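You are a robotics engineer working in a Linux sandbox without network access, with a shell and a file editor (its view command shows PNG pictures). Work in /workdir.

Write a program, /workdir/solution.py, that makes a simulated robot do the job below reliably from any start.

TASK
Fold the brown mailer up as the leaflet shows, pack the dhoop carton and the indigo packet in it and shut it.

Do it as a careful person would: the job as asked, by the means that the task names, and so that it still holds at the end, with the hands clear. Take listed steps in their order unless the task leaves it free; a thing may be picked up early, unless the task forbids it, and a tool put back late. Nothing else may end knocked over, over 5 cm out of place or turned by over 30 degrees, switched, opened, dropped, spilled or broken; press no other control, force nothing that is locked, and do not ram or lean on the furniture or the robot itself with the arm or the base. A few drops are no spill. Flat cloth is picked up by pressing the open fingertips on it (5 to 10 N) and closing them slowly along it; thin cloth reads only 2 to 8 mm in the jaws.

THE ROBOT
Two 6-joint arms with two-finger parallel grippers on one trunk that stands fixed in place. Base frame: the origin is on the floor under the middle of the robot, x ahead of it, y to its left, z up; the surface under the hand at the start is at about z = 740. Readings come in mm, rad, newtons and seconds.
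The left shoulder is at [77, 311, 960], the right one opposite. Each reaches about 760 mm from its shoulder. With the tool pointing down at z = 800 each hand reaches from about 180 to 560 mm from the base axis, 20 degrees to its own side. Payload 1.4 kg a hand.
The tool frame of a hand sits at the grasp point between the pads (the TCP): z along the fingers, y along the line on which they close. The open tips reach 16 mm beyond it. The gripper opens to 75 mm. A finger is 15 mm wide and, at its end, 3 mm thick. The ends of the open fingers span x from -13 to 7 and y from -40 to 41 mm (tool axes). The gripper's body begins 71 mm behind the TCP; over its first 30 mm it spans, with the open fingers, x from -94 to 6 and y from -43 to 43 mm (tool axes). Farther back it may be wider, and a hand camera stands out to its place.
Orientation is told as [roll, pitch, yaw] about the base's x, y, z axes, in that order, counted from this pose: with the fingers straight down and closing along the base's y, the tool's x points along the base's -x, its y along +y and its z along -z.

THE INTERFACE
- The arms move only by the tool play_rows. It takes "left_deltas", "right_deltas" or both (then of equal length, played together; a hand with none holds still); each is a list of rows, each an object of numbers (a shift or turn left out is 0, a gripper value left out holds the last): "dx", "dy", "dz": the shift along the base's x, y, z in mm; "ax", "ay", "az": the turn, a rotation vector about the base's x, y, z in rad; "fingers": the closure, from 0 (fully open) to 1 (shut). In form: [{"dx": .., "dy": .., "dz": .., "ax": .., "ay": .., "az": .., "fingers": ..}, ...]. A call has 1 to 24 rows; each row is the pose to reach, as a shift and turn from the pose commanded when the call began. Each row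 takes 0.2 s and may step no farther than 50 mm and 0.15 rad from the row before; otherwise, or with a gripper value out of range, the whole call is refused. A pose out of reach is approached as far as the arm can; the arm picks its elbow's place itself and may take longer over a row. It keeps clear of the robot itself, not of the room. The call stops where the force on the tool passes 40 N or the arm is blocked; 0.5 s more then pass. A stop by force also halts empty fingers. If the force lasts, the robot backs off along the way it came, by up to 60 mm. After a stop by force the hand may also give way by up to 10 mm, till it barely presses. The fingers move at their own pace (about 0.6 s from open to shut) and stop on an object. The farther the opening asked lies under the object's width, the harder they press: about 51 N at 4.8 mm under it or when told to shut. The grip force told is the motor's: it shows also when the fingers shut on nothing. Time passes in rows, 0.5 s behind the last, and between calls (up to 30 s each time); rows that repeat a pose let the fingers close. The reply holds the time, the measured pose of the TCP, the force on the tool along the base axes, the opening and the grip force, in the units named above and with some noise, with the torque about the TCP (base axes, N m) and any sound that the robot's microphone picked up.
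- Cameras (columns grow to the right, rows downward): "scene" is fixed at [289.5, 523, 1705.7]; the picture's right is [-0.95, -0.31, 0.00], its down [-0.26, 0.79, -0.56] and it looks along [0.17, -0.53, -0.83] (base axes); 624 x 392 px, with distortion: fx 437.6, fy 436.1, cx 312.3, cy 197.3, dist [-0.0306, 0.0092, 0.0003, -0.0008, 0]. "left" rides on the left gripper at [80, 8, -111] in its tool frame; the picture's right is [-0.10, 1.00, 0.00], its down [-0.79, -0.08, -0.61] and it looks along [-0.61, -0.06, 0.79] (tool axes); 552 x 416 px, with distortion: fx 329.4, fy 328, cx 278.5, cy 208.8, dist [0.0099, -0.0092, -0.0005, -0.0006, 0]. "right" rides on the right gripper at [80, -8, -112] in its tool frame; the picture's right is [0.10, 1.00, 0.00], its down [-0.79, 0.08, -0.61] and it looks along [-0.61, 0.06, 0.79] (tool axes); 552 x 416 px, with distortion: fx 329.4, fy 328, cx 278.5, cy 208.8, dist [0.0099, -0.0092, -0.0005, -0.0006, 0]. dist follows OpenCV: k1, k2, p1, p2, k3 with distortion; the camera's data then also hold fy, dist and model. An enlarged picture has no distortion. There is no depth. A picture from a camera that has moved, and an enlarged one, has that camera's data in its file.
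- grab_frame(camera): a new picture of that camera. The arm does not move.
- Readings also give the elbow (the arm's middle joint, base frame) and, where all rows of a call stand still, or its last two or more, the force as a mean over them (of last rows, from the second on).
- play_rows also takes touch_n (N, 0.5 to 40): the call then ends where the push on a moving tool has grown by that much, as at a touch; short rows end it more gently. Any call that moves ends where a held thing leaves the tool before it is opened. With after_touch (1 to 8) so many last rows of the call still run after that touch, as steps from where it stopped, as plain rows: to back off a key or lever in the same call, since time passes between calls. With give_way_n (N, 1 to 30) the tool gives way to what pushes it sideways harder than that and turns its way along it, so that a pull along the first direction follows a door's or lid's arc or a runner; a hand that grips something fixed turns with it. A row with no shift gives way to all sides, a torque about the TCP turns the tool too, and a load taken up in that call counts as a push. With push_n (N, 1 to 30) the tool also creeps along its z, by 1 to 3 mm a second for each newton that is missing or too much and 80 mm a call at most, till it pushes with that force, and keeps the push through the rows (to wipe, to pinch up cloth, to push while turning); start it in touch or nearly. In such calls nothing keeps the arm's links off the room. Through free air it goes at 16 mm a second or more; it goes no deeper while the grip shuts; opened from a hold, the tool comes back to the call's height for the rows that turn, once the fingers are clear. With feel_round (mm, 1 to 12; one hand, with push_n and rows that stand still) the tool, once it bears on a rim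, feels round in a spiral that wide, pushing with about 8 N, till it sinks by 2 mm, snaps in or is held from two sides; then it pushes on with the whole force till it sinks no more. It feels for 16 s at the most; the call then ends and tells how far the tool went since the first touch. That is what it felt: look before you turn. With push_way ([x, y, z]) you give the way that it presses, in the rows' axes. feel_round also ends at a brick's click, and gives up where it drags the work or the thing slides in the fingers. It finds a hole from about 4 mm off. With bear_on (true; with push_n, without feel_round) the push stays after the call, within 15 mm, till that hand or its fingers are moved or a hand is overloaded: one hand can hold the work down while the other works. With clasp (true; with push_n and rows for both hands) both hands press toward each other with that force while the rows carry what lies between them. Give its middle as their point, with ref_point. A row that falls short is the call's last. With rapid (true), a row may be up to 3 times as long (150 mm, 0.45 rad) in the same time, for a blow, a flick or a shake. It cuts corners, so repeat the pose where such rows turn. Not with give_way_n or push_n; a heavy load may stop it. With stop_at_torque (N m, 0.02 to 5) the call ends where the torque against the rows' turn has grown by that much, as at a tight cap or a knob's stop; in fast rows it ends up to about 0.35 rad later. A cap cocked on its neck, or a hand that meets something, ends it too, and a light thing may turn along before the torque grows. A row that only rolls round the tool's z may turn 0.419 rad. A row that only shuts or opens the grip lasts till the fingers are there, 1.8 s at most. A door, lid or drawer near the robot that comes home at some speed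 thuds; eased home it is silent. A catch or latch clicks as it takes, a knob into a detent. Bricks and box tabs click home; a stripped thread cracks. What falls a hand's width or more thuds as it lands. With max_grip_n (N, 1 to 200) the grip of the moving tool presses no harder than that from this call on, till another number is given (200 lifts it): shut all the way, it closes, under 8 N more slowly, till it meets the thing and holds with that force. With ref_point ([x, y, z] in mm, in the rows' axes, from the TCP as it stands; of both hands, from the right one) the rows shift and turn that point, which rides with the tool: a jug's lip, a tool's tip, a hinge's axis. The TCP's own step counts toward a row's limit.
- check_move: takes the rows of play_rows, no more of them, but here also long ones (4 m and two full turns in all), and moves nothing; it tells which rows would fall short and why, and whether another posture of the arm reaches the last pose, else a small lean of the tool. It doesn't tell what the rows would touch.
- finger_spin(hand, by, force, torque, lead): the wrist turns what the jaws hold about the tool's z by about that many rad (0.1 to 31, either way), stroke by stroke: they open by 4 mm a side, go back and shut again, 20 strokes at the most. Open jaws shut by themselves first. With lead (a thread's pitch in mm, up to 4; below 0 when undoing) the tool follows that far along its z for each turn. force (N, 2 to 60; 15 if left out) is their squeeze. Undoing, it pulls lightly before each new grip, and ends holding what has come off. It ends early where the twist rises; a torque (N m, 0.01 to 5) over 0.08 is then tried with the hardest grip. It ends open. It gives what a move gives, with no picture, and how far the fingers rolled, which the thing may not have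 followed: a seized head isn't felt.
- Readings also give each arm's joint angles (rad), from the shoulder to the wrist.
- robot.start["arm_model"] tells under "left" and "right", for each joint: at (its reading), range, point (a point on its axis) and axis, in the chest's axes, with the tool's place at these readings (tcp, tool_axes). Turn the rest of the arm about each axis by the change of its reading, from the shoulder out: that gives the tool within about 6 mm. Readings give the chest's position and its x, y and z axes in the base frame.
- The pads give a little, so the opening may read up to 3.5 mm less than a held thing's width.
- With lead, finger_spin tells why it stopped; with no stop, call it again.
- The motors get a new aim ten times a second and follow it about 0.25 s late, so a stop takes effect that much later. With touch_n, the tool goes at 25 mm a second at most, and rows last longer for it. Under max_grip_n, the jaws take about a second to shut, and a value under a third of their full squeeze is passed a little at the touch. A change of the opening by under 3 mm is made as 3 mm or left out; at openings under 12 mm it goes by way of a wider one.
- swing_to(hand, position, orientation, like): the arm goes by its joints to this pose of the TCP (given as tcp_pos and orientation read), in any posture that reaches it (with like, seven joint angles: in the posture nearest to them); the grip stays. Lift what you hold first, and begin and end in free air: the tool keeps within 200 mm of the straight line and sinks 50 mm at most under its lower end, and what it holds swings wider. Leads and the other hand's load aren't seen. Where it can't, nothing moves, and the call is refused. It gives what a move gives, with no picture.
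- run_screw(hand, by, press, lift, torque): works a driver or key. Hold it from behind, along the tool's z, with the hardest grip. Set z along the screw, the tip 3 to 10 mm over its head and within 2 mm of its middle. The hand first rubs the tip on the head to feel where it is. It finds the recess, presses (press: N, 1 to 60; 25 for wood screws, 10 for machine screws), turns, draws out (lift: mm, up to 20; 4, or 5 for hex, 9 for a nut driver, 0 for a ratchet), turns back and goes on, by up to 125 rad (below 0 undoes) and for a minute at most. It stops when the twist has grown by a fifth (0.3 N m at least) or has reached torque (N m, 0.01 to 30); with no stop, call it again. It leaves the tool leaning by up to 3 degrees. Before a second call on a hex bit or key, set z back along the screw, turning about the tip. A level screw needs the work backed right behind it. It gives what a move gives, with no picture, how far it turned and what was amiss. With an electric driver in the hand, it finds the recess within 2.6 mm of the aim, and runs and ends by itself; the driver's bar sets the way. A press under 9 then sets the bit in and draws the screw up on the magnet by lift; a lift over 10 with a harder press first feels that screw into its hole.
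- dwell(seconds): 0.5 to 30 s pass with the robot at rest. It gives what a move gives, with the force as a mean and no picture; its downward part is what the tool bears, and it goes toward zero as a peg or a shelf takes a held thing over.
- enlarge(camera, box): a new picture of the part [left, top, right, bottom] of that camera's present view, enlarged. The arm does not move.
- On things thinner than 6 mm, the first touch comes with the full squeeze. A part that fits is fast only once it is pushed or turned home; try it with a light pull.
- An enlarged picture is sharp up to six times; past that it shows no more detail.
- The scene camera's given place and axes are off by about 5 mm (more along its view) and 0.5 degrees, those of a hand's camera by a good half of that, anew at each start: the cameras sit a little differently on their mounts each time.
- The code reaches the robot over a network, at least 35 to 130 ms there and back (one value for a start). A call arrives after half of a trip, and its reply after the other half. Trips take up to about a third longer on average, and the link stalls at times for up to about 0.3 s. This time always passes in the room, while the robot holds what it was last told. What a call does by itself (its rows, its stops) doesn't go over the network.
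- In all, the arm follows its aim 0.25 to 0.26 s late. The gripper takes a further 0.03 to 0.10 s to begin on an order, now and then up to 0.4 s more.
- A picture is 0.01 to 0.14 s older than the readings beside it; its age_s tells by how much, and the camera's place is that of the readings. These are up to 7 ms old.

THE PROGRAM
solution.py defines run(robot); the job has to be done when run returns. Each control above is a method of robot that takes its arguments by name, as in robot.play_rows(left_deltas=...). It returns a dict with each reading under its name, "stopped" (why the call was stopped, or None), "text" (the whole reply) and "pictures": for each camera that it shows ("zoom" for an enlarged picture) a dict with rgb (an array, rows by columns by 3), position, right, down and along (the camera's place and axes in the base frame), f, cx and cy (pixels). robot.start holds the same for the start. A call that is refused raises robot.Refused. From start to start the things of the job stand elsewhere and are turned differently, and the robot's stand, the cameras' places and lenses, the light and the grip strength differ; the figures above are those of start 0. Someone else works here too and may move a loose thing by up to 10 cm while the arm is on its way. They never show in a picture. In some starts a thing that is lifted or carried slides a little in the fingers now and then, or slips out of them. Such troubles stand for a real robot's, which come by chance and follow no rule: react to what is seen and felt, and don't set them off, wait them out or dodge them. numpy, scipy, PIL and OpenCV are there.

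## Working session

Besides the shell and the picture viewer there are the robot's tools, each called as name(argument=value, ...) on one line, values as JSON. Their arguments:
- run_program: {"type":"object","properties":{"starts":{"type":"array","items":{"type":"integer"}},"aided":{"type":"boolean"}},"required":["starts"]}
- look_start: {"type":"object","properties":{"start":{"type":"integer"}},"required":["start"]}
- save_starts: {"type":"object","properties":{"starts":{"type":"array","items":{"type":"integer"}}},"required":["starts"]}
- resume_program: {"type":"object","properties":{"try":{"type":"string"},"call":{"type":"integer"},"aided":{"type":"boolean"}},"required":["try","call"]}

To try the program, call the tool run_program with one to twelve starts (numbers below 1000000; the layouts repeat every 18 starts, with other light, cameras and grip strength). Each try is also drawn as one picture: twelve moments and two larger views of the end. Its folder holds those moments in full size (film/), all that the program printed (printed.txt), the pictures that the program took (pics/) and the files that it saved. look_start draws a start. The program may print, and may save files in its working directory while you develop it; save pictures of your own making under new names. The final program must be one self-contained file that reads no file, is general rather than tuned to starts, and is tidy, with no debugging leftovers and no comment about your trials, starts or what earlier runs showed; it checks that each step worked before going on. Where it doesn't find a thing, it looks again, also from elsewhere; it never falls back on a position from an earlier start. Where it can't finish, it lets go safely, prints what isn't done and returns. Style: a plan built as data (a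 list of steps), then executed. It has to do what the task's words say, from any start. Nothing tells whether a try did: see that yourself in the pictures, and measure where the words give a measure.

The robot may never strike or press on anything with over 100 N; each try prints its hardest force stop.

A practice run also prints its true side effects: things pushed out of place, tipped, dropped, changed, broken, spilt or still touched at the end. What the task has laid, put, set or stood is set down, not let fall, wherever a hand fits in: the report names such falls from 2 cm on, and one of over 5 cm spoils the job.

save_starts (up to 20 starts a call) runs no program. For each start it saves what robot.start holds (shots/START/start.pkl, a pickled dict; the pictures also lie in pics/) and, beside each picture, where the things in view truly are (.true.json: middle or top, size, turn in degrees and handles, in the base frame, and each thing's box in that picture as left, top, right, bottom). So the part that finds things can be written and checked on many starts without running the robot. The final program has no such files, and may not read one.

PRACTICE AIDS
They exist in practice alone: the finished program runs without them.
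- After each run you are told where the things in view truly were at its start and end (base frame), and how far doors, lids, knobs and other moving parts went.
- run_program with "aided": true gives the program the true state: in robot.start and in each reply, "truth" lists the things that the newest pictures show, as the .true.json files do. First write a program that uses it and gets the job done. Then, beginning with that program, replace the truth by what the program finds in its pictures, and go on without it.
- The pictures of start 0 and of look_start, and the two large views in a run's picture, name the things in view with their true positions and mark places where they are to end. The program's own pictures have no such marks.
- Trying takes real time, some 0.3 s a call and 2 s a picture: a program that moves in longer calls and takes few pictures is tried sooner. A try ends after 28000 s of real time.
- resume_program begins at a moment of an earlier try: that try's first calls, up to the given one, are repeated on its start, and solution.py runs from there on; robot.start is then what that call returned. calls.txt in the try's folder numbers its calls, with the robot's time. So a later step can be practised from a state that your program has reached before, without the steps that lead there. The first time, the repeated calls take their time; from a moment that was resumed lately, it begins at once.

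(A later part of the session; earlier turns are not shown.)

```bash
cd /workdir; cat src/g_survey.py src/i_sides.py src/z_plan.py; cat b
```

```text
# ---------------------------------------------------------------------------------------------------
# Steps: finding the blank
# ---------------------------------------------------------------------------------------------------

def sight_blank(job, side, blank):
    """Looks at the flat blank with one camera, whose pose may be far off. None if it doesn't show well."""
    view = job.eyes.view(side)
    for reach in (0, 200):
        start = scan_table([view], blank, reach) if reach else blank
        shape, _ = search_shape([view], start, start, dict(x=30, y=30, yaw=8), (16, 8, 4, 2))
        fitted = copy(view)
        fit = fit_edges([fitted], shape, shape, {}, (30, 30, 30, 0.1, 0.1, 0.1))
        if fit.quality > 0.7 and fit.seen.sum() > 60:
            return Sighting(side, view.joints, fitted, shape, fit.information)
    return None


def varied_lookouts(arm, side, blank, count):
    """Easy lookouts on the blank whose postures differ as much as can be."""
    far = blank.outline()[:, 0].max()
    choices = []
    for lean, ahead, spin in product((0, 25, 50), (-20, 5, 30), (-70, -25, 20, 65, 110)):
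        aim = lookout(side, blank.point('floor', 20, 40 * SIDES[side]), 300, lean, ahead, spin)
        x, _, z = apply(aim.pose, np.vstack(hand_parts(WIDEST))).T
        if z.min() > TABLE + 75 and x.max() < far - 30 and arm.room(aim) > 12:
            choices.append((aim, arm.posture_for(aim)[0]))
    chosen = choices[:1]
    while len(chosen) < min(count, len(choices)):
        chosen.append(max(choices, key=lambda a: min(np.linalg.norm(a[1] - b[1]) for b in chosen)))
    return [aim for aim, _ in sorted(chosen, key=lambda choice: choice[1][5])]


def stand_by(side):
    return Aim(vec(330, 400 * SIDES[side], TABLE + 210), hand_turn(side), WIDEST)


def calibrate(job):
    """Finds the blank, and from many views of it the true angles of the joints and places of the cameras."""
    hands, blank, sightings = job.hands, job.box, []
    for side in SIDES:
        for y in (0, 150, -150):
            hands.travel({side: lookout(side, vec(blank['x'], blank['y'] + y, TABLE), 400),
                          OTHER[side]: stand_by(OTHER[side])})
            if sighting := sight_blank(job, side, blank):
                break
        else:
            raise Trouble('the blank is not to be seen')
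        blank = sighting.blank
        sightings.append(sighting)
        for aim in varied_lookouts(hands.arms[side], side, blank, 8):
            hands.travel({side: aim}, rest=3)
            sightings += filter(None, [sight_blank(job, side, blank)])
        hands.travel({side: stand_by(side)})
    arms, mounts, job.box, errors = solve_calibration(hands.arms, job.eyes.told, sightings)
    agreeing = [each.side for each, error in zip(sightings, errors) if error < 7]
    if min(map(agreeing.count, SIDES)) < 6 or len(agreeing) < len(sightings) - 2:
        raise Trouble('the views of the blank do not agree')
    hands.arms, job.eyes.mounts = arms, mounts
    x = job.box.outline()[:, 0]
    job.room, job.lane = (x.min(), x.max()), min(0, job.box['y'] / 2)


# ---------------------------------------------------------------------------------------------------
# Steps: the side walls
# ---------------------------------------------------------------------------------------------------

UPRIGHT = 87.4


def at_ears(box, side, u, height, opening=None, down=0):
    """The aim that has a side's two ears between the fingers, which slant across the gap between them."""
    return over(box, (u, 91.5 * SIDES[side], height), hand_turn(side, 0, 27), opening, -down * Z, (0, 0, TIP))


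def draw_ears_down(job, side, u, stroke):
    """Pinches a side's two ears lightly and draws them down till the fingertips stand on the floor."""
    hands, box = job.hands, job.box
    hands.travel({side: at_ears(box, side, 0, 110, 22)}, rest=0)
    hands.move({side: [at_ears(box, side, u, 70), at_ears(box, side, u, 18)]}, step=20, rest=0)
    hands.move({side: [at_ears(box, side, u, 5, 14, down=4)]}, step=5, rest=2)
    floor = apply(hands.tool(side), TIP * Z)[2] - TABLE
    start = at_ears(box, side, u, floor + stroke)
    hands.move({side: [start.shifted(5 * Z), start]}, step=5, rest=2)
    hands.insist(side, start, within=1)
    hands.pinch_lightly(side)
    hands.move({side: [at_ears(box, side, u + 2, floor, down=9)]}, step=4, rest=3)
    job.note_hold(side)


def hold_walls_upright(job, side):
    """Leaning out, the front and back walls lift their ears into the way of a side wall's top;
    leaning in, they jam its inner wall. So one hand keeps them just short of upright, by two of their ears.
    The slanting fingers have the back ear by their tips; the nearer they are, the more they take the front ear."""
    hands, other, u, extra = job.hands, OTHER[side], 7, 0
    if not lies_at(job.box, placed(job, 385), 24):
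        job.hold_flaps([side])
        keep_at(job, placed(job, 385))
    job.let_flaps_go(SIDES)
    for leeway in (2.3, 2.5, 2.8, 3.2, 3.6):
        job.look_over()
        resting = job.box
        hands.travel({other: lookout(other, apply(resting.ground, (10, 0, 30)), ahead=8)}, rest=0)
        draw_ears_down(job, side, u, np.clip(1.05 * (UPRIGHT - resting['back']) + extra, 3, 17))
        job.look(resting.but(front=UPRIGHT, back=UPRIGHT), [other], **dict.fromkeys(('x', 'y', 'yaw', 'front', 'back'), 2))
        front, back = job.box['front'] - UPRIGHT, job.box['back'] - UPRIGHT
        if max(abs(front), abs(back)) < leeway:
            return hands.pinch([side])
        u += np.clip((front - back) / 2, -2, 2)
        if job.box['back'] > resting['back'] + 3:
            extra -= np.clip((front + 3 * back) / 4, -3, 3)
        lift_off(job, side)
    raise Trouble('the front and back walls do not stand upright')


def astride(box, side, u, height, ahead, opening, down=0):
    """The aim that has a side's double wall between the fingers."""
    return over(box, (u, EAR_V * SIDES[side], height), hand_turn(side, 0, ahead), opening, -down * Z, (0, 0, TIP))


def hold_wall(job, side):
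    aim = astride(job.box, side, 10, 36, 30, AJAR)
    job.hands.travel({side: astride(job.box, side, 0, 110, 30, AJAR)})
    job.hands.move({side: [aim]}, step=25)
    job.hands.pinch([side], 6, 12, grip=30)
    job.note_hold(side)


def lift_off(job, side):
    """Lets go of what a hand holds from above."""
    job.holds.pop(side, None)
    job.hands.release(side, 24)
    here = job.hands.here(side)
    job.hands.move({side: [here.shifted(rise * Z) for rise in (6, 100)]}, step=25)


def raise_outer_wall(job, side):
    """Pulls the outer wall up by the inner one, so that it keeps standing far enough to be pushed."""
    hands, sign = job.hands, SIDES[side]

    def by_flap(outer, inner, lift=0, inward=0, opening=0):
        """`inner` counts from the table; the forces act along the outer wall's normal and toward its crease."""
        force = (0, -sign * (lift * sin(outer) + inward * cos(outer)), lift * cos(outer) - inward * sin(outer))
        aim = by_side_flap(job.box.but(side, outer=outer), side, inner - outer, opening)
        return replace(aim, force=job.box.ground[:3, :3] @ force)

    job.hold_flaps([side])
    hands.move({side: [by_flap(*each) for each in ((4, 65, 0, 2), (10, 78, 0, 4), (25, 88, 1, 4), (45, 95, 1, 3),
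                                                   (68, 100, 1.5, 2), (90, 105, 1.7, 4))]}, step=15)
    hands.wait(5)
    hands.move({side: [by_flap(70, 92, 0.7), by_flap(46, 78)]}, rest=0)
    del job.holds[side]
    hands.set_jaws([side], 52)
    hands.move({side: [by_flap(46, 78, opening=52).backed(55)]})
    job.look_over(job.box.but(side, outer=39, inner=34))


def roll_inner_wall(job, side):
    """One finger stands the outer wall up, breaks the top crease over the ears and rolls the inner wall in.
    It ends with the double wall pinched."""
    hands, sign, box = job.hands, SIDES[side], job.box
    near = 6.5      # any farther from the inner wall's crease, the finger would fold that one instead

    def finger_on_inner(outer, top, inner, reach, lean, opening, force=0, slant=0, gap=0):
        """The tip of the inner finger on the inner wall, `reach` from its crease, pushing `slant` off downward."""
        point = box.but(side, outer=outer, top=top, inner=inner).point(f'{side}_inner', -8, sign * (INNER_V + reach), -gap)
        aim = over(box, Z, hand_turn(side, lean, 12), opening, force * vec(0, -sign * sin(slant), -cos(slant)),
                   (0, -sign * (opening / 2 + 1), TIP))
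        return replace(aim, point=point)

    def play(path, step):
        hands.move({side: [finger_on_inner(*each) for each in path]}, step)

    def beside(out, height, lean=35):
        return over(box, (-8, out * sign, height), hand_turn(side, lean, 12), 52, contact=(0, 0, TIP))

    hands.travel({side: beside(220, 140, 30)})
    if box[f'{side}_top'] + box[f'{side}_inner'] > 65:      # rolled before: the outer finger stands it up
        hands.move({side: [beside(165, 68), beside(120, 66), beside(82, 56)]}, step=12, rest=0)
    else:
        hands.move({side: [beside(220, 55), finger_on_inner(40, 0, 32, 9, 35, 52, gap=22),
                           finger_on_inner(42, 0, 32, near, 35, 52, gap=3)]}, step=25, rest=0)
        play([(60, 0, 29, near, 35, 52, 0.7, 90), (75, 0, 29, near, 35, 52, 1, 80), (88, 0, 30, near, 35, 52, 1.5, 70)], 12)
        for top, inner, *push in ((12, 60, 8, 35), (20, 60, 12, 30), (40, 55, 13, 25), (65, 50, 12, 18), (85, 45, 12, 12)):
            play([(90, top, inner, near, 35, 52, *push)], 6)
        play([(90, 60, 40, 10, 35, 52, 3, 35), (90, 55, 35, 20, 35, 52, 2, 40)], 6)
    play([(90, 55, 40, 30, 35, 50, 2, 30)], 6)
    for each in ((65, 55, 34, 28, 40), (80, 60, 38, 20, 32), (88, 70, 42, 12, 24), (90, 83, 44, 5, 17)):
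        play([(90, *each, 2)], 6)
    for _ in range(4):      # the tabs graze the floor, and only a low, hard pinch gets them by
        hands.move({side: [astride(box, side, -8, 12, 12, hands.opening(side) + 4)]}, step=6)
        hands.set_jaws([side], 0, rest=4)
        if hands.opening(side) < 12:
            break
    hands.check_grip([side], 6, 12)
    job.box = box.but(side, outer=90, top=65, inner=115)
    job.note_hold(side)


def press_tabs_home(job, side):
    """Pinched lightly, the double wall has its tabs over their slots, and the palm presses them in.
    The wall's top swings inward as it goes down, so the palm rolls along with it."""
    hands, box, sign = job.hands, job.box, SIDES[side]

    def press(height, down=0):
        aim = astride(box, side, 33, height, 45, None)
        aim.turn = about(box.ground[:3, 0], sign * max(0, down - 14) / 4) @ aim.turn
        force = box.ground[:3, :3] @ vec(0, -sign * max(0, down - 6) / 2, -down)
        hands.move({side: [aim.pushing(force, apply(box.ground, (-27, EAR_V * sign, 68)))]}, step=8, rest=2)

    hands.set_jaws([side], 17, rest=2)
    press(22)
    hands.set_jaws([side], 0, rest=4)
    hands.check_grip([side], 6, 12)
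    hands.set_jaws([side], 0, grip=5, rest=4)
    with suppress(Trouble):
        for down in (8, 14, 18, 21, 24, 27, 30):
            press(19.5 - down / 4, down)
            if hands.force(side) > (27 if hands.clicks >= 2 else 33):
                break
    press(24)


def fold_side(job, side):
    hands, other = job.hands, OTHER[side]
    if other in job.latched:
        hold_wall(job, other)
        keep_at(job, placed(job, 385), 30)
    else:
        hold_walls_upright(job, other)
    if job.box[f'{side}_outer'] < 28:
        raise_outer_wall(job, side)
    hands.clicks = 0
    roll_inner_wall(job, side)
    for _ in range(2):
        press_tabs_home(job, side)
        if hands.clicks >= 2:
            break
    else:
        raise Trouble('the tabs did not click home')
    job.latched.add(side)
    for hand in (other, side):
        lift_off(job, hand)
    job.look_over(job.box.but(side, top=90, inner=90))


# ---------------------------------------------------------------------------------------------------
# The plan
# ---------------------------------------------------------------------------------------------------

ATTEMPTS = 3


@dataclass
class Step:
    name: str
    act: Callable
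    done: Callable
    halfway: tuple = ()      # folds with which a failed attempt may leave the mailer


def folded(crease, least):
    return lambda job: job.box[crease] > least


def latched(side):
    return lambda job: side in job.latched


def half_rolled(side):
    return [dict(zip((f'{side}_outer', f'{side}_top', f'{side}_inner'), folds))
            for folds in ((40, 0, 34), (50, 35, 70), (50, 55, 40), (68, 35, 75), (88, 65, 112))]


def half_shut():
    return [dict(lid=lid, flap=flap, left_wing=103, right_wing=103)
            for lid, flap in ((-15, 0), (15, 0), (15, 60), (54, 0), (54, 60), (70, 100))]


def cleared(item):
    return lambda job: item in job.cleared


def packed(item):
    return lambda job: item in job.packed


PLAN = [
    Step('find the blank', calibrate, lambda job: job.room is not None),
    *(Step(f'see that the {item.name} is out of the way', partial(clear_the_way, item=item), cleared(item))
      for item in (DHOOP, INDIGO)),
    Step('raise the side flaps', raise_side_flaps, side_flaps_raised),
    Step('bring the blank to the work place', bring_to_place, lambda job: lies_at(job.box, placed(job, 340), 30)),
    Step('crease the back wall', crease_back_wall, folded('back', 20)),
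    Step('fold up the front wall', fold_front_wall, folded('front', 72)),
    Step('fold up the back wall', fold_back_wall, folded('back', 72),
         [dict(back=30, lid=0), dict(back=30, lid=45), dict(back=55, lid=0)]),
    *(Step(f'fold in the {side} {wall} ear', partial(fold_ear, side=side, wall=wall), folded(f'{side}_{wall}_ear', 76))
      for side in SIDES for wall in ('back', 'front')),
    *(Step(f'fold the {side} side wall', partial(fold_side, side=side), latched(side), half_rolled(side))
      for side in SIDES),
    Step('bring the mailer to the middle', bring_to_middle, in_the_middle),
    *(Step(f'pack the {item.name}', partial(pack, item=item), packed(item)) for item in (DHOOP, INDIGO)),
    Step('fold the wings', fold_wings, folded('right_wing', 90),
         [dict(lid=-20, left_wing=left, right_wing=right) for left, right in ((0, 0), (103, 0), (103, 103))]),
    Step('shut the lid', shut_lid, folded('lid', 85), half_shut()),
]


def let_go(job):
    """Sets down what is carried. Then each hand, a holding one last, is eased, opened and drawn back and up."""
    hands, holding = job.hands, list(job.holds)
    job.holds.clear()
    with suppress(*job.mishaps):
        put_back(job)
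    for side in [side for side in SIDES if side not in holding] + holding[::-1]:
        with suppress(*job.mishaps):
            hands.release(side, min(WIDEST, max(hands.opening(side) + 8, 24)))
        for _ in range(2):
            here = hands.here(side)
            if here.point[2] < TABLE + 165:
                with suppress(*job.mishaps):
                    hands.move({side: [here.backed(70), here.backed(70).shifted(100 * Z)]}, step=20)


def take_stock(job, step):
    let_go(job)
    if job.room is not None:
        box = job.box.but(pitch=0)
        job.look_over(box, others=[box.but(**folds) for folds in step.halfway], x=25, y=25, yaw=10,
                      **dict.fromkeys(CREASES, 20))


def carry_out(job, step):
    for job.attempt in range(ATTEMPTS):
        try:
            if job.attempt:
                take_stock(job, step)
            if not step.done(job):
                step.act(job)
            if step.done(job):
                return True
            print(f'{step.name}: it did not work')
        except job.mishaps as trouble:
            print(f'{step.name}: {trouble}')
    return False


def run(robot):
    job = Job(robot)
    for index, step in enumerate(PLAN):
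        if not carry_out(job, step):
            let_go(job)
            print('Not done:', '; '.join(each.name for each in PLAN[index:]))
            break
#!/usr/bin/env python3
"""./b [final] [runs/0xx:step words[@call]] [key=value ...] [+dev/x.py]  builds solution.py"""
import sys,glob,pickle,os,zlib,base64
os.chdir('/workdir'); src=''.join(open(f).read() for f in sorted(glob.glob('src/[a-z]_*.py'))).rstrip()+'\n'; opt={}; state=replay=None; extra=''
for a in sys.argv[1:]:
    if a[0]=='+': extra+=open(a[1:]).read()
    elif '=' in a: k,v=a.split('=',1); opt[k]=int(v) if v.isdigit() else v
    elif ':' in a:
        a,_,at=a.partition('@'); d,n=a.split(':'); d=glob.glob(d+'*')[0]; state=[m for k,m in pickle.load(open(d+'/state.pkl','rb')).items() if n in k][0]; call=state['calls']
        if at:
            ev=[]; f=open(d+'/events.pkl','rb')
            while f.peek(1): ev.append(pickle.load(f))
            ev=[e for e in ev if call<e[0]<=int(at)]; call=ev[-1][0]; replay=base64.b64encode(zlib.compress(pickle.dumps(ev))).decode()
        print('resume',d,call,state['name'])
if 'final' not in sys.argv: src+=f'OPT={opt!r}\nSTATE={state!r}\nREPLAY={replay!r}\n'+open('dev/wrap.py').read()+extra
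open('solution.py','w').write(src)
```

```bash
cd /workdir; ls runs | tail -30; ls runs/094_start47 | head -30; ls shots | head -30; cat shots/11/pics/*scene.true.json 2>/dev/null | head -60
```

```text
084_start25
084_start26
085_start24
086_start24
087_start19
088_start27
088_start28
088_start29
088_start30
088_start31
088_start32
089_start28
090_start28
091_start28
092_start28
093_start28
094_start33
094_start34
094_start35
094_start46
094_start47
094_start48
095_start46
096_start48
097_start48
098_start48
099_start48
100_start47
101_start47
102_start47
calls.txt
events.pkl
film
film.png
item0040.pkl
item0048.pkl
item0061.pkl
item0063.pkl
log.txt
look0066.pkl
look0069.pkl
look0076.pkl
look0085.pkl
look0107.pkl
look0124.pkl
look0131.pkl
look0151.pkl
pics
printed.txt
solution.py
state.pkl
0
1
10
11
12
13
14
15
16
17
2
3
4
5
6
7
8
9
{"time_s": 0.0, "things": [{"name": "brown mailer", "centre": [275.0, -99.0, 741.0], "size": [186.0, 113.0, 3.0], "yaw": -75.0, "tilt": 0, "foot_top_z": [740.0, 743.0], "box": [358, 211, 417, 277]}, {"name": "dhoop carton", "centre": [391.0, 204.0, 749.0], "size": [95.0, 45.0, 18.0], "yaw": -109.0, "tilt": 0, "foot_top_z": [740.0, 758.0], "box": [244, 305, 302, 360]}, {"name": "brown mailer inside", "top": [278.0, -98.0, 743.0], "size": [142.0, 86.0], "yaw": -75.0}, {"name": "indigo packet", "centre": [533.0, -332.0, 751.0], "size": [70.0, 50.0, 22.0], "yaw": 0.0, "tilt": 0, "foot_top_z": [740.0, 762.0], "box": [305, 148, 329, 168]}, {"name": "brown mailer right inner wall", "centre": [327.0, -289.0, 741.0], "handles": [[333.0, -313.0, 741.0]], "moves": "turns", "axis": [-0.96, -0.26, 0.0], "pivot": [318.0, -258.0, 741.0], "now": 0.0, "shut_open": [90.0, 0.0], "box": [379, 179, 411, 196]}, {"name": "brown mailer right wall top", "centre": [317.0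, -255.0, 741.0], "moves": "turns", "axis": [-0.96, -0.26, 0.0], "pivot": [316.0, -252.0, 741.0], "now": 0.0, "shut_open": [90.0, 0.0], "box": [379, 194, 411, 198]}, {"name": "brown mailer right outer wall", "centre": [308.0, -221.0, 741.0], "moves": "turns", "axis": [-0.96, -0.26, 0.0], "pivot": [299.0, -189.0, 741.0], "now": -0.0, "shut_open": [90.0, 0.0], "box": [364, 196, 413, 215]}, {"name": "brown mailer right back ear", "centre": [389.0, -187.0, 741.0], "handles": [[391.0, -207.0, 741.0]], "moves": "turns", "axis": [-0.96, -0.26, 0.0], "pivot": [385.0, -162.0, 741.0], "now": 0.0, "shut_open": [90.0, 0.0], "box": [337, 196, 364, 211]}, {"name": "brown mailer left outer wall", "centre": [241.0, 22.0, 741.0], "moves": "turns", "axis": [0.96, 0.26, 0.0], "pivot": [250.0, -9.0, 741.0], "now": -0.0, "shut_open": [90.0, 0.0], "box": [355, 270, 418, 304]}, {"name": "brown mailer left wall top", "centre": [232.0, 57.0, 741.0], "moves": "turns", "axis": [0.96, 0.26, 0.0], "pivot": [233.0, 54.0, 741.0], "now": 0.0, "shut_open": [90.0, 0.0], "box": [358, 295, 416, 305]}, {"name": "brown mailer left back ear", "centre": [329.0, 35.0, 741.0], "handles": [[320.0, 53.0, 741.0]], "moves": "turns", "axis": [0.96, 0.26, 0.0], "pivot": [337.0, 11.0, 741.0], "now": 0.0, "shut_open": [90.0, 0.0], "box": [327, 266, 357, 290]}, {"name": "brown mailer left inner wall", "centre": [222.0, 91.0, 741.0], "handles": [[216.0, 114.0, 741.0]], "moves": "turns", "axis": [0.96, 0.26, 0.0], "pivot": [231.0, 60.0, 741.0], "now": 0.0, "shut_open": [90.0, 0.0], "box": [357, 299, 416, 336]}, {"name": "brown mailer right front ear", "centre": [220.0, -233.0, 741.0], "handles": [[229.0, -251.0, 741.0]], "moves": "turns", "axis": [-0.96, -0.26, 0.0], "pivot": [212.0, -209.0, 741.0], "now": -0.0, "shut_open":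 [90.0, 0.0], "box": [413, 202, 440, 219]}, {"name": "brown mailer left front ear", "centre": [160.0, -11.0, 741.0], "handles": [[158.0, 8.0, 741.0]], "moves": "turns", "axis": [0.96, 0.26, 0.0], "pivot": [164.0, -36.0, 741.0], "now": -0.0, "shut_open": [90.0, 0.0], "box": [417, 275, 432, 298]}, {"name": "brown mailer right lid wing", "centre": [473.0, -155.0, 741.0], "handles": [[490.0, -175.0, 741.0]], "moves": "turns", "axis": [-0.96, -0.26, 0.0], "pivot": [465.0, -132.0, 741.0], "now": 0.0, "shut_open": [90.0, 0.0], "box": [292, 194, 335, 211]}, {"name": "brown mailer left lid wing", "centre": [417.0, 50.0, 741.0], "handles": [[421.0, 76.0, 741.0]], "moves": "turns", "axis": [0.96, 0.26, 0.0], "pivot": [421.0, 26.0, 741.0], "now": 0.0, "shut_open": [90.0, 0.0], "box": [277, 258, 326, 282]}]}
```

```bash
cd /workdir; cat src/j_pack.py src/k_lid.py
```

```text
# ---------------------------------------------------------------------------------------------------
# Steps: the things to be packed
# ---------------------------------------------------------------------------------------------------

GENTLE = 8       # the grip on an item
HOVER = 120      # the distance from which an item is looked at before and after it is handled
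PLAIN_GRASPS = [(flip, ahead, 0) for ahead in (15, 0, 30, 45) for flip in (0, 180)]
SKEW_GRASPS = [(flip, ahead, lean) for lean in (0, 10, -10, 20, -20) for ahead in (0, 15, 30, -15, -30) for flip in (0, 180)]


def by_sides(place, grasp, opening=None, rise=0):
    """The aim that has an item's long sides between the fingertips."""
    flip, ahead, lean = grasp
    turn = place[:3, :3] @ about(Z, flip) @ about(X, lean) @ about(Y, -ahead) @ DOWN
    return Aim(apply(place, (0, 0, 7 + rise)), turn, opening, contact=(0, 0, TIP))


def way_to_item(place, grasp):
    return [by_sides(place, grasp, WIDEST).backed(distance) for distance in (HOVER, 0)]


def turned_like(place, other):
    """The same place of an item, with its ends named so that they point as in another."""
    return place if place[:3, 0] @ other[:3, 0] > 0 else place @ pose(about(Z, 180))


def nearer_hand(job, point):
    return 'left' if point[1] > job.lane else 'right'


def easy_to_pack(job, place):
    arm = job.hands.arms[nearer_hand(job, place[:3, 3])]
    return any(min(map(arm.room, way_to_item(place, grasp))) > 4 for grasp in PLAIN_GRASPS)


def clearance(job, points):
    """How far some points stay from where the blank and the hands on it will be during the folding."""
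    box, place = job.box, placed(job, 340)
    body, flaps, hands = (-128, 295, 148), (-64, 64, 236), (-50, 75, 275)       # least u, greatest u, greatest |v|
    zones = [(box, hands), (place, hands), (place.but(x=place['x'] + 45), hands)]
    zones += product(way_between(box, place), (body, flaps))
    gaps = []
    for shape, (near, far, wide) in zones:
        u, v, _ = apply(np.linalg.inv(shape.ground), points).T
        gaps.append(np.max([near - u, u - far, np.abs(v) - wide], axis=0).min(axis=0))
    return np.min(gaps, axis=0)


def look_at(job, spot):
    """A view of a spot on the table, from a camera that is clear of the shelf under the shoulders."""
    side = nearer_hand(job, spot)
    aims = [lookout(side, spot, *choice) for choice in product((380, 310), (10, 30, -10, -30), (10, 25, -10), (0, -50, 50))]
    aims = [replace(aim, contact=aim.contact + 40 * X) for aim in aims]
    aims = [aim for aim in aims if apply(aim.pose, CAMERA)[0] > SHELF_FRONT + 25]
    job.hands.travel({side: job.hands.arms[side].easiest(aims, lambda aim: [aim]), OTHER[side]: stand_by(OTHER[side])})
    return job.eyes.view(side)


def spots_on(side):
    return [vec(x, y * SIDES[side], TABLE) for y in (300, 120) for x in (450, 520, 380, 590, 310, 240)]


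def find_item(job, item):
    """Searches the table for an item, first where it was seen last."""
    last = [job.items[item][:3, 3]] if item in job.items else []
    for spot in last + spots_on(item.side) + spots_on(OTHER[item.side]):
        place = find_in_view(look_at(job, spot), item, spot)
        if place is not None:
            job.items[item] = place
            return place
    raise Trouble(f'the {item.name} is not to be seen')


def pick_up(job, item, grasps):
    """Grips an item once a close look has shown that it still lies where it did. Returns hand and grasp."""
    hands = job.hands
    for _ in range(4):
        place = job.items[item]
        side = nearer_hand(job, place[:3, 3])
        grasp = hands.arms[side].easiest(grasps, partial(way_to_item, place))
        hands.travel({side: way_to_item(place, grasp)[0], OTHER[side]: stand_by(OTHER[side])}, rest=3)
        seen = find_in_view(job.eyes.view(side), item, place[:3, 3])
        if seen is None:
            seen = find_item(job, item)
        job.items[item] = seen = turned_like(seen, place)
        if np.abs(item.corners(seen) - item.corners(place)).max() < 20:
            break
    else:
        raise Trouble(f'the {item.name} does not show in one place')
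    aim = by_sides(seen, grasp, WIDEST)
    hands.move({side: [aim.backed(45)]}, rest=0)
    hands.move({side: [aim]}, step=15, rest=2)
    if hands.tool(side)[2, 3] > aim.pose[2, 3] + 9:
        raise Trouble(f'the fingers did not get down beside the {item.name}')
    hands.insist(side, aim)
    hands.pinch([side], *item.widths, GENTLE)
    job.load = item, side, grasp
    return side, grasp


def put_down(job, place):
    """Lowers the carried item to `place`, and draws the fingers up along it."""
    hands, (item, side, grasp) = job.hands, job.load
    hands.move({side: [by_sides(place, grasp, rise=12)]}, step=20, rest=2)
    hands.check_grip([side], *item.widths)
    hands.move({side: [by_sides(place, grasp)]}, step=6, rest=2)
    hands.insist(side, by_sides(place, grasp), within=1.5)
    job.load, job.items[item] = None, place
    hands.set_jaws([side], item.size[1] + 7, rest=2)
    hands.move({side: [by_sides(place, grasp, rise=rise) for rise in (25, 100)]}, step=20, rest=0)


def put_back(job):
    """Returns an item that is still in the hand to where it was taken from."""
    if job.load and job.hands.opening(job.load[1]) > job.load[0].widths[0]:
        item, side, grasp = job.load
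        here = job.hands.here(side)
        job.hands.move({side: [here.shifted((TABLE + 125 - here.point[2]) * Z)]}, step=20, rest=0)
        job.hands.travel({side: by_sides(job.items[item], grasp, rise=100)})
        put_down(job, job.items[item])
    job.load = None


def free_places(job, item, side):
    """Places for an item on the bare table: first those out of the way, the nearest of them ahead."""
    here, grown = job.items[item], replace(item, size=np.add(item.size, 36))
    places = [pose(about(Z, turn) @ here[:3, :3], (x, job.lane + SIDES[side] * y, TABLE))
              for turn, x, y in product((0, 30, -30, 60, -60), range(300, 600, 15), range(180, 480, 15))]
    bare = np.zeros((len(places), 49))
    for spot in spots_on(side)[:3]:
        view = look_at(job, spot)
        points = np.array([grown.footprint(place) for place in places])
        bare += sample(bare_table(view), view.project(points.reshape(-1, 3))[0].reshape(-1, 49, 2))
    footprints = np.array([item.footprint(place) for place in places])
    x = footprints[..., 0]
    usable = (bare.min(axis=1) > 0.5) & (x.min(axis=1) > job.room[0] + 20) & (x.max(axis=1) < job.room[1] + 10)
    merits = np.minimum(clearance(job, footprints), 20) - 0.03 * np.abs(footprints - item.footprint(here)).max(axis=(1, 2))
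    return [places[index] for index in np.argsort(-merits) if usable[index] and merits[index] > -10]


def set_aside(job, item):
    """Moves an item to a better place, if it is in the way or hard to take and there is one."""
    hands, here = job.hands, find_item(job, item)
    if easy_to_pack(job, here) and clearance(job, item.footprint(here)) > 0:
        return
    places = free_places(job, item, nearer_hand(job, here[:3, 3]))
    if not places:
        return
    side, grasp = pick_up(job, item, PLAIN_GRASPS + SKEW_GRASPS)
    here = job.items[item]
    places = [turned_like(place, here) for place in places]
    place = next((place for place in places
                  if hands.arms[side].room(by_sides(place, grasp)) > 4 and easy_to_pack(job, place)), here)
    hands.move({side: [by_sides(each, grasp, rise=22) for each in (here, place)]}, step=25, rest=0)
    put_down(job, place)
    find_item(job, item)


def clear_the_way(job, item):
    set_aside(job, item)
    job.cleared.add(item)


def lay_in(job, item):
    """Lays an item crosswise into the middle of the mailer, on top of what is there."""
    hands, level = job.hands, 2 * HALF_CARD + sum(each.size[2] for each in job.packed)
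    if not easy_to_pack(job, find_item(job, item)):
        set_aside(job, item)
    side, grasp = pick_up(job, item, PLAIN_GRASPS)
    sign, other = SIDES[side], OTHER[side]

    def place():
        return job.box.ground @ pose(about(Z, grasp[0] - 90 * sign), level * Z)

    def carried(v, height):
        return by_sides(place(), grasp, rise=height - level).shifted(sign * v * job.box.ground[:3, 1])

    hands.move({side: [by_sides(job.items[item], grasp, rise=40)]}, step=20, rest=0)
    hands.check_grip([side], *item.widths)
    hands.travel({side: carried(225, 40), other: lookout(other, apply(job.box.ground, (10, 0, 30)))})
    job.look(sides=[other])
    hands.check_grip([side], *item.widths)
    hands.move({side: [carried(205, 86), carried(0, 86)], other: [stand_by(other)] * 2}, step=30, rest=2)
    hands.check_grip([side], *item.widths)
    hands.insist(side, carried(0, 86), (1, 1, 0), within=2.5)
    put_down(job, place())


def lies_inside(job, item):
    """Looks into the mailer from one place after another, till an item shows there."""
    job.look_over()
    for ahead, side in product((-10, 15), SIDES):
        job.hands.travel({side: lookout(side, apply(job.box.ground, (0, 0, 30)), 320, 15, ahead),
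                          OTHER[side]: stand_by(OTHER[side])})
        if share_inside(job.eyes.view(side), item, job.box) > 0.25:
            return True
    return False


def pack(job, item):
    if not (job.attempt and lies_inside(job, item)):
        lay_in(job, item)
        if not lies_inside(job, item):
            raise Trouble(f'the {item.name} is not in the mailer')
    job.packed.append(item)


# ---------------------------------------------------------------------------------------------------
# Steps: the lid
# ---------------------------------------------------------------------------------------------------

WING_SWEEP = ((0, 55, 1), (20, 55, 3.5), (45, 55, 3.5), (70, 55, 3), (95, 55, 3), (120, 52, 3),
              (140, 38, 2), (160, 24, 1))      # angle, opening, force
RAISED, ENTERED = 40, 67                      # the lid's angle as the tuck flap is bent, and once that is in


def on_lid(box, side, s, v, off=0):
    """The point `s` from the lid's crease and `v` to a side, `off` the lid toward its inside."""
    return box.point('lid', LID_U + s, SIDES[side] * v, HALF_CARD + off)


def along_lid(box, side, slant=74, skew=0):
    """The tool's turn in the plane of the lid, pointing in from a side; `skew` eases the wrist."""
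    return box.axes('lid') @ pointing((-cos(slant), -sin(slant) * SIDES[side], -sin(skew)), -X)


def standing(box, angle):
    """The mailer with its lid at an angle from the table."""
    return box.but(lid=angle - box['back'])


def by_lid_edge(box, opening=0, force=(0, 0, 0)):
    return Aim(on_lid(box, 'right', 68, 84), along_lid(box, 'right'), opening, force)


def by_folded_wing(box, side, force=(0, 0, 0)):
    return Aim(on_lid(box, side, 58, 56, 1.5), along_lid(box, side), 0, force, TIP * Z)


def behind_wing(box, side, angle, opening, force=0, gap=0):
    """The tip of the finger that is on the lid's inside, on the outside of a wing."""
    wing, turn = f'{side}_wing', along_lid(box, side)
    box = box.but(**{wing: angle})
    return Aim(box.point(wing, LID_U + 58, SIDES[side] * (WING_V + 35), -1 - gap), turn, opening,
               force * box.axes(wing)[:, 2], (0, np.sign(turn[:, 1] @ box.axes('lid')[:, 2]) * (opening / 2 + 1), TIP))


def aside(box, side, aim):
    """An aim drawn back from the lid."""
    return replace(aim.backed(55), turn=along_lid(box, side, skew=10))


def come_beside_lid(job):
    box = standing(job.box, max(88, job.box['back'] + job.box['lid']))
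    job.hands.travel({side: over(box, (10, 250 * sign, 240), hand_turn(side, 35, 10)) for side, sign in SIDES.items()}, rest=0)
    job.hands.travel({side: Aim(on_lid(box, side, 90, 205), along_lid(box, side, 62, 10), 60) for side in SIDES})


def bring_to_middle(job):
    hold_wall(job, 'left')
    job.carry(way_between(job.box, placed(job, 395, y=0))[1:], down=1, step=12)
    lift_off(job, 'left')
    job.look_over()


def in_the_middle(job):
    return lies_at(job.box, placed(job, 395, y=0), 21)


def raise_lid(job):
    """The right hand grips the lid across the crease of its wing, and stands it up."""
    hands, box = job.hands, job.box
    angle = box['back'] + box['lid']
    meeting = by_lid_edge(standing(box, angle + 3), 60)
    hands.move({'right': [aside(standing(box, max(angle, 82)), 'right', meeting.backed(17)),
                          replace(meeting, turn=along_lid(standing(box, max(angle, 72)), 'right', skew=4))]})
    angles = np.linspace(max(angle, 64), 94, 4)
    hands.move({'right': [by_lid_edge(standing(box, angles[0]))]}, rest=3)
    hands.check_grip(['right'])
    hands.move({'right': [by_lid_edge(standing(box, each), force=-Z) for each in angles[1:]]})
    job.box = standing(box, 94)


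def pinch_wings(job, sides, holder=None):
    """Sweeps wings over and pinches them to the lid. The push on a single one is taken up by the other hand."""
    hands, box = job.hands, job.box
    first = max(0, min(box[f'{side}_wing'] for side in sides) - 5)
    behind = {side: behind_wing(box, side, first, 55, gap=15) for side in sides}
    hands.move({side: [aside(box, side, aim), aim] for side, aim in behind.items()})
    sweeps = {side: [behind_wing(box, side, *each) for each in WING_SWEEP if each[0] >= first] for side in sides}
    if holder:
        sweeps[OTHER[sides[0]]] = [holder.pushing(holder.force - 0.6 * aim.force, aim.point) for aim in sweeps[sides[0]]]
    hands.move(sweeps, step=9)
    hands.move({side: [by_folded_wing(box, side)] for side in sides}, rest=4)
    hands.check_grip(sides, 3.2, 10)
    job.box = box.but(**{f'{side}_wing': 172 for side in sides})


def fold_wings(job):
    """Folds both wings flat onto the lid. The left hand keeps its pinch, and with it the lid."""
    hands = job.hands
    job.look_over()
    if job.box['lid'] < 0 and not in_the_middle(job):
        bring_to_middle(job)
    come_beside_lid(job)
    if job.box['right_wing'] > 45:
        pinch_wings(job, list(SIDES))
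    else:
        raise_lid(job)
        pinch_wings(job, ['left'], by_lid_edge(job.box, force=-0.5 * Z))
        hands.move({'right': [by_lid_edge(job.box, AJAR)]}, rest=2)
        hands.move({'right': [aside(job.box, 'right', by_lid_edge(job.box, AJAR).backed(35))]})
        pinch_wings(job, ['right'], by_folded_wing(job.box, 'left', 0 * Z))
    hands.wait(SETTING_TIME)
    leaving = [behind_wing(job.box, 'right', *each) for each in ((150, 40), (125, 55), (100, 60), (100, 60, 0, 20))]
    hands.move({'right': leaving + [aside(job.box, 'right', leaving[-1])]}, step=15)
    job.box = job.box.but(right_wing=103)
    job.note_hold('left')


def behind_flap(box, lid, flap, reach=47, force=0, gap=0):
    """The right fingertips on the outside of the tuck flap, `reach` from its crease."""
    box = box.but(lid=lid, flap=flap)
    ahead = np.interp(lid + min(flap, 115), (40, 150, 175), (15, 45, 60))
    return Aim(box.point('flap', FLAP_U + reach, 10, HALF_CARD - 5 - gap),
               box.ground[:3, :3] @ hand_turn('right', 25, ahead), 0, force * box.axes('flap')[:, 2], TIP * Z)


def on_top(box, lid, s, force=0, gap=0):
    """The right fingertips on the outside of the lid."""
    box = box.but(lid=lid)
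    return Aim(on_lid(box, 'right', s, 5, -2 - gap), box.ground[:3, :3] @ hand_turn('right', 15, 15), 0,
               force * (box.axes('lid')[:, 2] - Z) / 2, TIP * Z)


def tuck_flap_in(job):
    """The right hand bends the tuck flap against the wings, and keeps it there as the left lowers the lid."""
    hands, box = job.hands, job.box
    hold = np.linalg.inv(box.frame('lid')) @ hands.tool('left')

    def push(*path):
        sweep = [behind_flap(box, *each) for each in path]
        tools = [box.but(lid=each[0]).frame('lid') @ hold for each in path]
        hands.move({'right': sweep, 'left': [Aim(tool[:3, 3], tool[:3, :3], 0).pushing(-2 * Z - aim.force, aim.point)
                                             for tool, aim in zip(tools, sweep)]}, step=12)

    def flap_felt():
        s, _, off = apply(hold @ np.linalg.inv(hands.tool('left')) @ hands.tool('right'), TIP * Z)
        return np.degrees(np.arctan2(off - HALF_CARD, s - FLAP_U)) + 6

    lid, flap, force = box['lid'], box['flap'], 3.5
    hands.travel({'right': behind_flap(box, lid, flap, 70, gap=35).shifted(-100 * Y)}, rest=0)
    hands.move({'right': [behind_flap(box, lid, flap, gap=gap) for gap in (25, 8)]}, rest=2)
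    hands.insist('right', behind_flap(box, lid, flap, gap=8))
    for _ in range(20):
        push((lid, flap + 14, 47 - flap / 25, force))
        before, flap = flap, flap_felt()
        force = min(force + 1, 8) if flap < before + 5 else 3.5
        if flap > 103:
            break
    else:
        raise Trouble('the tuck flap does not bend')
    push((lid, 125, 42, 6.5))
    push((50, 128, 40, 7))
    push((56, 128, 38, 7), (60, 128, 36, 7))
    push((64, 122, 32, 6), (ENTERED + 1, 112, 28, 4))
    push((ENTERED + 1, 100, 28, 0, 15), (ENTERED + 1, 100, -65, 0, 35))
    entered = box.but(lid=ENTERED, flap=101)
    job.look_over(entered, sides=['right'], others=[entered.but(flap=60), entered.but(lid=58)])


def shut_lid(job):
    """The left hand brings the lid down by its folded wing. Once the flap is in, the right hand takes over."""
    hands = job.hands
    if 'left' not in job.holds:
        fold_wings(job)
    for _ in range(3):
        box = placed(job, 450, y=0, lid=RAISED, flap=min(job.box['flap'], 60))
        hands.move({'left': [by_folded_wing(each, 'left', -2 * Z) for each in way_between(job.box.but(lid=RAISED), box)[2:]],
                    'right': [over(box, (-20, -230, 220), hand_turn('right', 35, 10), contact=TIP * Z)] * 3}, step=25)
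        job.look_over(box, sides=['right'], flap=20, lid=5)
        tuck_flap_in(job)
        if job.box['flap'] > 85 and job.box['lid'] > ENTERED - 5:
            break
    else:
        raise Trouble('the tuck flap does not go in')
    box, lid = job.box, job.box['lid']
    hands.travel({'right': on_top(box, lid, 26, gap=50)}, rest=0)
    hands.move({'right': [on_top(box, lid, 26, gap=12)]}, step=15, rest=0)
    hands.move({'right': [on_top(box, lid, 26, 7)]}, step=6)
    del job.holds['left']
    hands.move({'left': [hands.here('left')]}, step=10)
    leaving = hands.here('left', 22)
    leaving = Aim(apply(leaving.pose, TIP * Z), about(box.ground[:3, 0], 12) @ leaving.turn, 22, contact=TIP * Z)
    hands.move({'left': [leaving]}, step=5, rest=2)
    hands.move({'left': [leaving.backed(70), over(box, (0, 220, 150), hand_turn('left', 50, 20), contact=TIP * Z)]}, step=12)
    for lid, force in ((75, 11), (83, 15), (90, 20)):
        hands.move({'right': [on_top(box, lid, 26, force)]}, step=6)
    hands.move({'right': [on_top(box, 90, 26, gap=25), on_top(box, 90, 92, gap=25)]}, step=20, rest=0)
    hands.move({'right': [on_top(box, 90, 92), on_top(box, 90, 92, 10)]}, step=6, rest=3)
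    hands.move({'right': [on_top(box, 90, 92, gap=5), on_top(box, 90, 92, gap=80)]}, step=20)
    shut = box.but(lid=90, flap=90, left_wing=100, right_wing=100)
    job.look_over(shut, others=[shut.but(lid=70, flap=100), shut.but(lid=54, flap=60)])
```

View /workdir/shots/11/pics/000_scene.png

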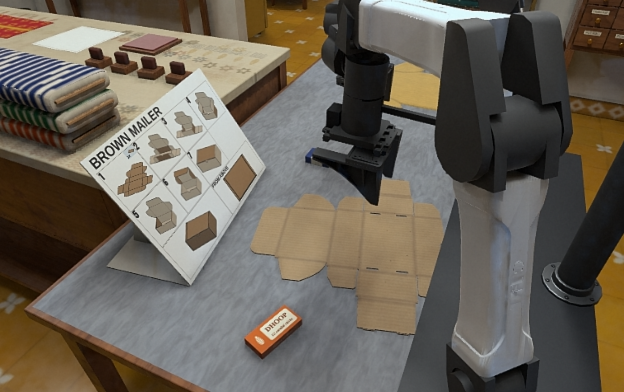

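```bash
cd /workdir; ls shots/11/pics; cat sm; cat dev/wrap.py | head -150
```

```text
000_left.json
000_left.png
000_left.true.json
000_right.json
000_right.png
000_right.true.json
000_scene.json
000_scene.png
000_scene.true.json
#!/bin/bash
# joins spy + mv lines: ./sm [run] [from call] [to call]
cd /workdir; D=$(ls -d runs/$1* | tail -1)
python3 - "$D" ${2:-0} ${3:-9999} <<'P'
import sys,re
spy=''; call=0
for l in open(sys.argv[1]+'/log.txt'):
    l=l.strip()
    if l.startswith('spy'): spy=l[4:].strip(); continue
    m=re.match(r'(mv|look|>>|item) (\d+)',l)
    if m: call=int(m[2])
    if l.startswith('mv'):
        l=re.sub(r'mv (\d+) (\S*/)?(\S*)',lambda m:m[1]+' '+m[3][:9],l).replace(', ',',')+' | '+spy; spy=''
    l=re.sub(r' [lr](fe|be|o)=(89|90)\b| [lr]t=(8[6-9]|90)\b| [lr]i=9[0-4]\b| [FB]=(89|90|91)\b','',l)
    if int(sys.argv[2])<=call<=int(sys.argv[3]): print(l[:210])
P
# ======================= development wrapper =======================
import sys as _sys, types as _types, pickle as _pickle, io as _io, os as _os, time as _time, traceback as _tb, base64 as _b64, zlib as _zlib
_m=_types.ModuleType('sol'); _m.__dict__.update(globals()); _sys.modules['sol']=_m
for _c in list(globals().values()):
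    if isinstance(_c,type) and _c.__module__==Trouble.__module__ and _c is not Trouble: _c.__module__='sol'
_NAME={'front':'front wall','back':'back wall','lid':'lid','flap':'tuck flap'}; _SH={'front':'F','back':'B','lid':'L','flap':'T'}
for _s in SIDES:
    for _k,_n,_h in(('front_ear','front ear','fe'),('back_ear','back ear','be'),('wing','lid wing','w'),('outer','outer wall','o'),('top','wall top','t'),('inner','inner wall','i')):
        _NAME[f'{_s}_{_k}']=f'{_s} {_n}'; _SH[f'{_s}_{_k}']=_s[0]+_h
def _log(*a):
    open('log.txt','a').write(' '.join(str(np.round(x,1).tolist()) if isinstance(x,(np.ndarray,float,np.floating)) else str(x) for x in a)+'\n')
def _where():
    f=[x for x in _tb.extract_stack() if x.filename==_tb.extract_stack()[-1].filename and not x.name.startswith(('_','<')) and x.name not in('g','play','move','travel','run','carry_out','look','look_over','set_jaws')]
    return '/'.join(x.name for x in f[-2:])
def print(*a): _log('!!',*a)
_REPLAY=_pickle.loads(_zlib.decompress(_b64.b64decode(REPLAY))) if REPLAY else []
def _record(r,kind,value):
    if not r.dry: _pickle.dump((r.calls,kind,value),open('events.pkl','ab'))
def _replayed(r,kind):
    r.calls,k,value=_REPLAY.pop(0); assert k==kind,(r.calls,k,kind); _record(r,k,value)
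    if not _REPLAY: _log('-- live after call',r.calls)
    return value
class _Proxy:
    def __init__(s,r): s.r=r; s.start=r.start; s.Refused=r.Refused; s.calls=0; s.fresh={}; s.shape=None; s.dry=type(r).__name__=='Fake'
    def __getattr__(s,k):
        f=getattr(s.r,k)
        def g(**kw):
            if _REPLAY: return _replayed(s,k)
            s.calls+=1; r=f(**kw)
            if k!='grab_frame': _record(s,k,{a:b for a,b in r.items() if a not in('pictures','truth','arm_model')})
            if k=='grab_frame':
                for t in r.get('truth',[]): s.fresh[t['name'].replace('brown mailer ','').strip('{}')]=t
            else:
                s.fresh={}
                extra=[l for l in r['text'].split('\n') if not l.startswith(('clock','left_','right_','chest','left joints','right joints','stops so far'))]
                if extra and k!='dwell': _log('  >>',s.calls,_where(),' | '.join(extra)[:260])
            return r
        return g
def _true_shape(T,guess):
    H={n:T[k] for n,k in _NAME.items() if k in T}
    if not H: return None
    g=Shape(guess,**{n:t['now'] for n,t in H.items()}); free=PLACE+[n for n in CREASES if n not in H]; free.remove('pitch')
    def make(x): return g.but(pitch=x[0],**dict(zip(free,x[1:])))
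    def err(x):
        s=make(x); e=[(x[1:][5:]-[g[n] for n in free[5:]])*.02,[x[3]*.1]]
        for n,t in H.items():
            p=PANELS[n]; ax=s.axes(n)@(p.outward[1],-p.outward[0],0); o=np.array(p.outline); u=(o[0,0]+o[-1,0])/2 if p.crease[0]==0 else p.crease[0]
            d=s.point(n,u,p.crease[1])-t['pivot']; a=np.array(t['axis']); a=a*np.sign(a@ax)
            if 'ear' in n or 'wing' in n: d=d-ax*(d@ax)
            e+=[d,(ax-a)*100]
        return np.concatenate(e)
    return make(least_squares(err,[g['pitch']+.01]+[g[n] for n in free]).x),set(H)
def _text(s,seen=None,ref=None):
    t='%.0f,%.0f,%.0f y%.1f p%.0f r%.0f '%tuple(s[n] for n in PLACE)
    return t+' '.join('%s=%.0f'%(_SH[n],s[n])+('(%+.0f)'%(ref[n]-s[n]) if ref and abs(ref[n]-s[n])>2.5 else '') for n in CREASES if (abs(s[n])>1.5 or ref and abs(ref[n])>2.5) and (seen is None or n in seen))
def _truth(job,guess):
    r=job.hands.robot; t=_true_shape(r.fresh,Shape(r.shape or guess,**{n:guess[n] for n in PLACE}))
    if t: r.shape=t[0]
    return t
def _spy(job,tag=''):
    r=job.hands.robot
    if r.dry or _REPLAY or not OPT.get('spy'): return
    r.grab_frame(camera='scene'); t=_truth(job,job.box)
    if t:
        s=t[0]; tabs=[f'{h[0]}tab v%.1f z%.1f o%.1f t%.1f'%(*np.abs(apply(np.linalg.inv(s.frame('floor'))@s.frame(h+'_inner'),(0,SIDES[h]*(INNER_V+65.8),1.5))[1:]),s[h+'_outer'],s[h+'_top']) for h in SIDES if s[h+'_inner']+s[h+'_top']>140 and h not in job.latched]
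        _log('   spy',tag,*(['F%.1f B%.1f z%.0f r%.0f'%(s['front'],s['back'],s['z'],s['roll'])]+tabs if tabs and OPT.get('tabs') else [_text(*t)]))
_views=[]; _view0=Eyes.view
def _view(s,side):
    if _REPLAY: return None
    v=_view0(s,side); _views.append((s.robot.calls,side,v.camera.copy(),[p.astype('f4') for p in s.hands.parts(side)[:-3]+s.hands.parts(OTHER[side])])); return v
_look0=Job.look
def _look(job,*a,**k):
    r=job.hands.robot
    if _REPLAY:
        box,fit=_replayed(r,'look'); job.box=Shape(box)
        if isinstance(fit,str): raise Trouble(fit)
        return fit
    try: fit=_look1(job,*a,**k)
    except Trouble as e: _record(r,'look',(dict(job.box),str(e))); raise
    _record(r,'look',(dict(job.box),fit and _types.SimpleNamespace(quality=fit.quality,seen=fit.seen))); return fit
def _look1(job,expected=None,*a,**k):
    r=job.hands.robot; expected=expected or job.box; _views.clear(); t0=_time.time(); fit=bad=None
    try: fit=_look0(job,expected,*a,**k)
    except Trouble as e: bad=e
    t=_truth(job,job.box); q='q%.2f n%d'%(fit.quality,fit.seen.sum()) if fit else 'FAILED'
    if t: d=np.linalg.inv(t[0].ground)@job.box.ground; _log(' look',r.calls,_where(),q,'err[%.1f %.1f %.1f]'%(d[0,3],d[1,3],job.box['yaw']-t[0]['yaw']),_text(*t,job.box))
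    else: _log(' look',r.calls,_where(),q,'est',_text(job.box))
    _pickle.dump(dict(views=list(_views),expected=dict(expected),doubts={a:b for a,b in k.items() if a!='others'},where=_where(),got=dict(job.box),truth=t and dict(t[0]),seen=t and t[1],things=r.fresh,holds=list(job.holds)),open('look%04d.pkl'%r.calls,'wb'))
    if t and OPT.get('truth') and (bad or OPT['truth']>1 or np.hypot(*d[:2,3])>12): _log('  (truth used)'); job.box=Shape(job.box,**{n:t[0][n] for n in['x','y','yaw',*t[1]]}); return fit
    if bad: raise bad
    return fit
_find0=find_in_view
def find_in_view(view,item,near):
    if _REPLAY: return _replayed(_RB[0],'item')
    P=_find0(view,item,near); r=_RB[0]; _record(r,'item',P); t=r.fresh.get(item.name); s='none'
    if P is not None: s='%.0f,%.0f y%.0f'%(*P[:2,3],np.degrees(np.arctan2(P[1,0],P[0,0])))
    if t: s+=' true %s y%s t%s'%(t['centre'],t.get('yaw'),t.get('tilt'))
    _log(' item',r.calls,_where(),item.name[:5],s); _pickle.dump(dict(view=_views[-1],item=item.name,got=P,truth=t),open('item%04d.pkl'%r.calls,'wb')); return P
_RB=[]; _share0=share_inside
def share_inside(view,item,box):
    r=_RB[0]
    if _REPLAY: return _replayed(r,'share')
    x=1 if r.dry else _share0(view,item,box); _record(r,'share',x); t=r.fresh.get(item.name); _log(' inside',r.calls,item.name[:5],'%.2f'%x,t and 'true %s y%s t%s'%(apply(np.linalg.inv(box.ground),t['centre']).round(),t.get('yaw'),t.get('tilt'))); return x
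_play0=Hands.play
def _play(s,stations,*a,**k):
    _play0(s,stations,*a,**k)
    if OPT.get('spy',0)>1 and OPT.get('in','') in _where(): _spy(s.robot.job)
    if OPT.get('moves') and not s.robot.dry and not _REPLAY and OPT.get('in','') in _where(): _log('    mv',s.robot.calls,_where(),*[x for h in stations for x in(h[0],apply(np.linalg.inv(s.robot.job.box.ground)@s.tool(h),(0,0,TIP)).round().astype(int),'e',(s.read_pose(h)-s.commanded[h])[:3,3].round().astype(int),'F',np.round(s.readings[h+'_ft_force']).astype(int),'w%.1f g%.0f'%(s.opening(h),s.readings[h+'_grip_force']))])
_wait0=Hands.wait
def _wait(s,sec): _wait0(s,sec); _spy(s.robot.job,'wait')
Eyes.view,Job.look,Hands.play,Hands.wait=_view,_look,_play,_wait
_solve0=solve_calibration; Arm.base=np.eye(4)
def solve_calibration(*a):
    r=_solve0(*a); _log(' cal',len(r[3]),r[3],{h:np.degrees(o.offsets).round(1).tolist() for h,o in r[0].items()},_text(r[2])); return r
Item.__hash__=lambda s:hash(s.name); Item.__eq__=lambda a,b:a.name==b.name
class _Pk(_pickle.Pickler):
    def persistent_id(s,o): return 'robot' if isinstance(o,_Proxy) else None
_marks={}; _carry0=carry_out; _Job0=Job; _run0=run
class _Stop(BaseException): pass
def carry_out(job,step):
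    r=job.hands.robot; r.job=job
    if STATE and not _marks and (OPT.get('at') or STATE['name']) not in step.name: return True
    f=_io.BytesIO(); job.hands.readings={k:v for k,v in job.hands.readings.items() if k not in('pictures','truth','arm_model')}; mh=job.__dict__.pop('mishaps'); _Pk(f).dump((job,r.shape)); job.mishaps=mh
    _marks[step.name]=dict(name=step.name,calls=r.calls,job=f.getvalue()); _pickle.dump(_marks,open('state.pkl','wb'))
    if OPT.get('stop') and OPT['stop'] in step.name: raise _Stop
    _log('==',step.name,'call',r.calls,'t=%.0f'%job.hands.readings['clock'],'real %.0f'%(_time.time()-_T0))
    if r.dry: r.r.step=step.name; r.r.job=job
    return _carry0(job,step)
def Job(robot):
    if not STATE: return _Job0(robot)
    u=_pickle.Unpickler(_io.BytesIO(STATE['job'])); u.persistent_load=lambda p:robot; job,robot.shape=u.load(); robot.calls=STATE['calls']
    job.__dict__={'cleared':set(),'items':{},'packed':[],'load':None,**job.__dict__,'mishaps':(Trouble,robot.Refused)}
    _it={i.name:i for i in(DHOOP,INDIGO)}; job.items={_it[k.name]:v for k,v in job.items.items()}; job.packed=[_it[k.name] for k in job.packed]
    if robot.dry: robot.r.place(job)
    return job
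def run(robot):
    global _T0; _T0=_time.time()
    _RB[:]=[_Proxy(robot)]
    try: _run0(_RB[0])
    except _Stop: _log('stopped')
    except Exception as e: _log('CRASH',repr(e),' < '.join('%s:%d'%(x.name,x.lineno) for x in _tb.extract_tb(e.__traceback__)[::-1][:5])); _sys.stdout.write('CRASH')
    _log('end real %.0f'%(_time.time()-_T0))
```

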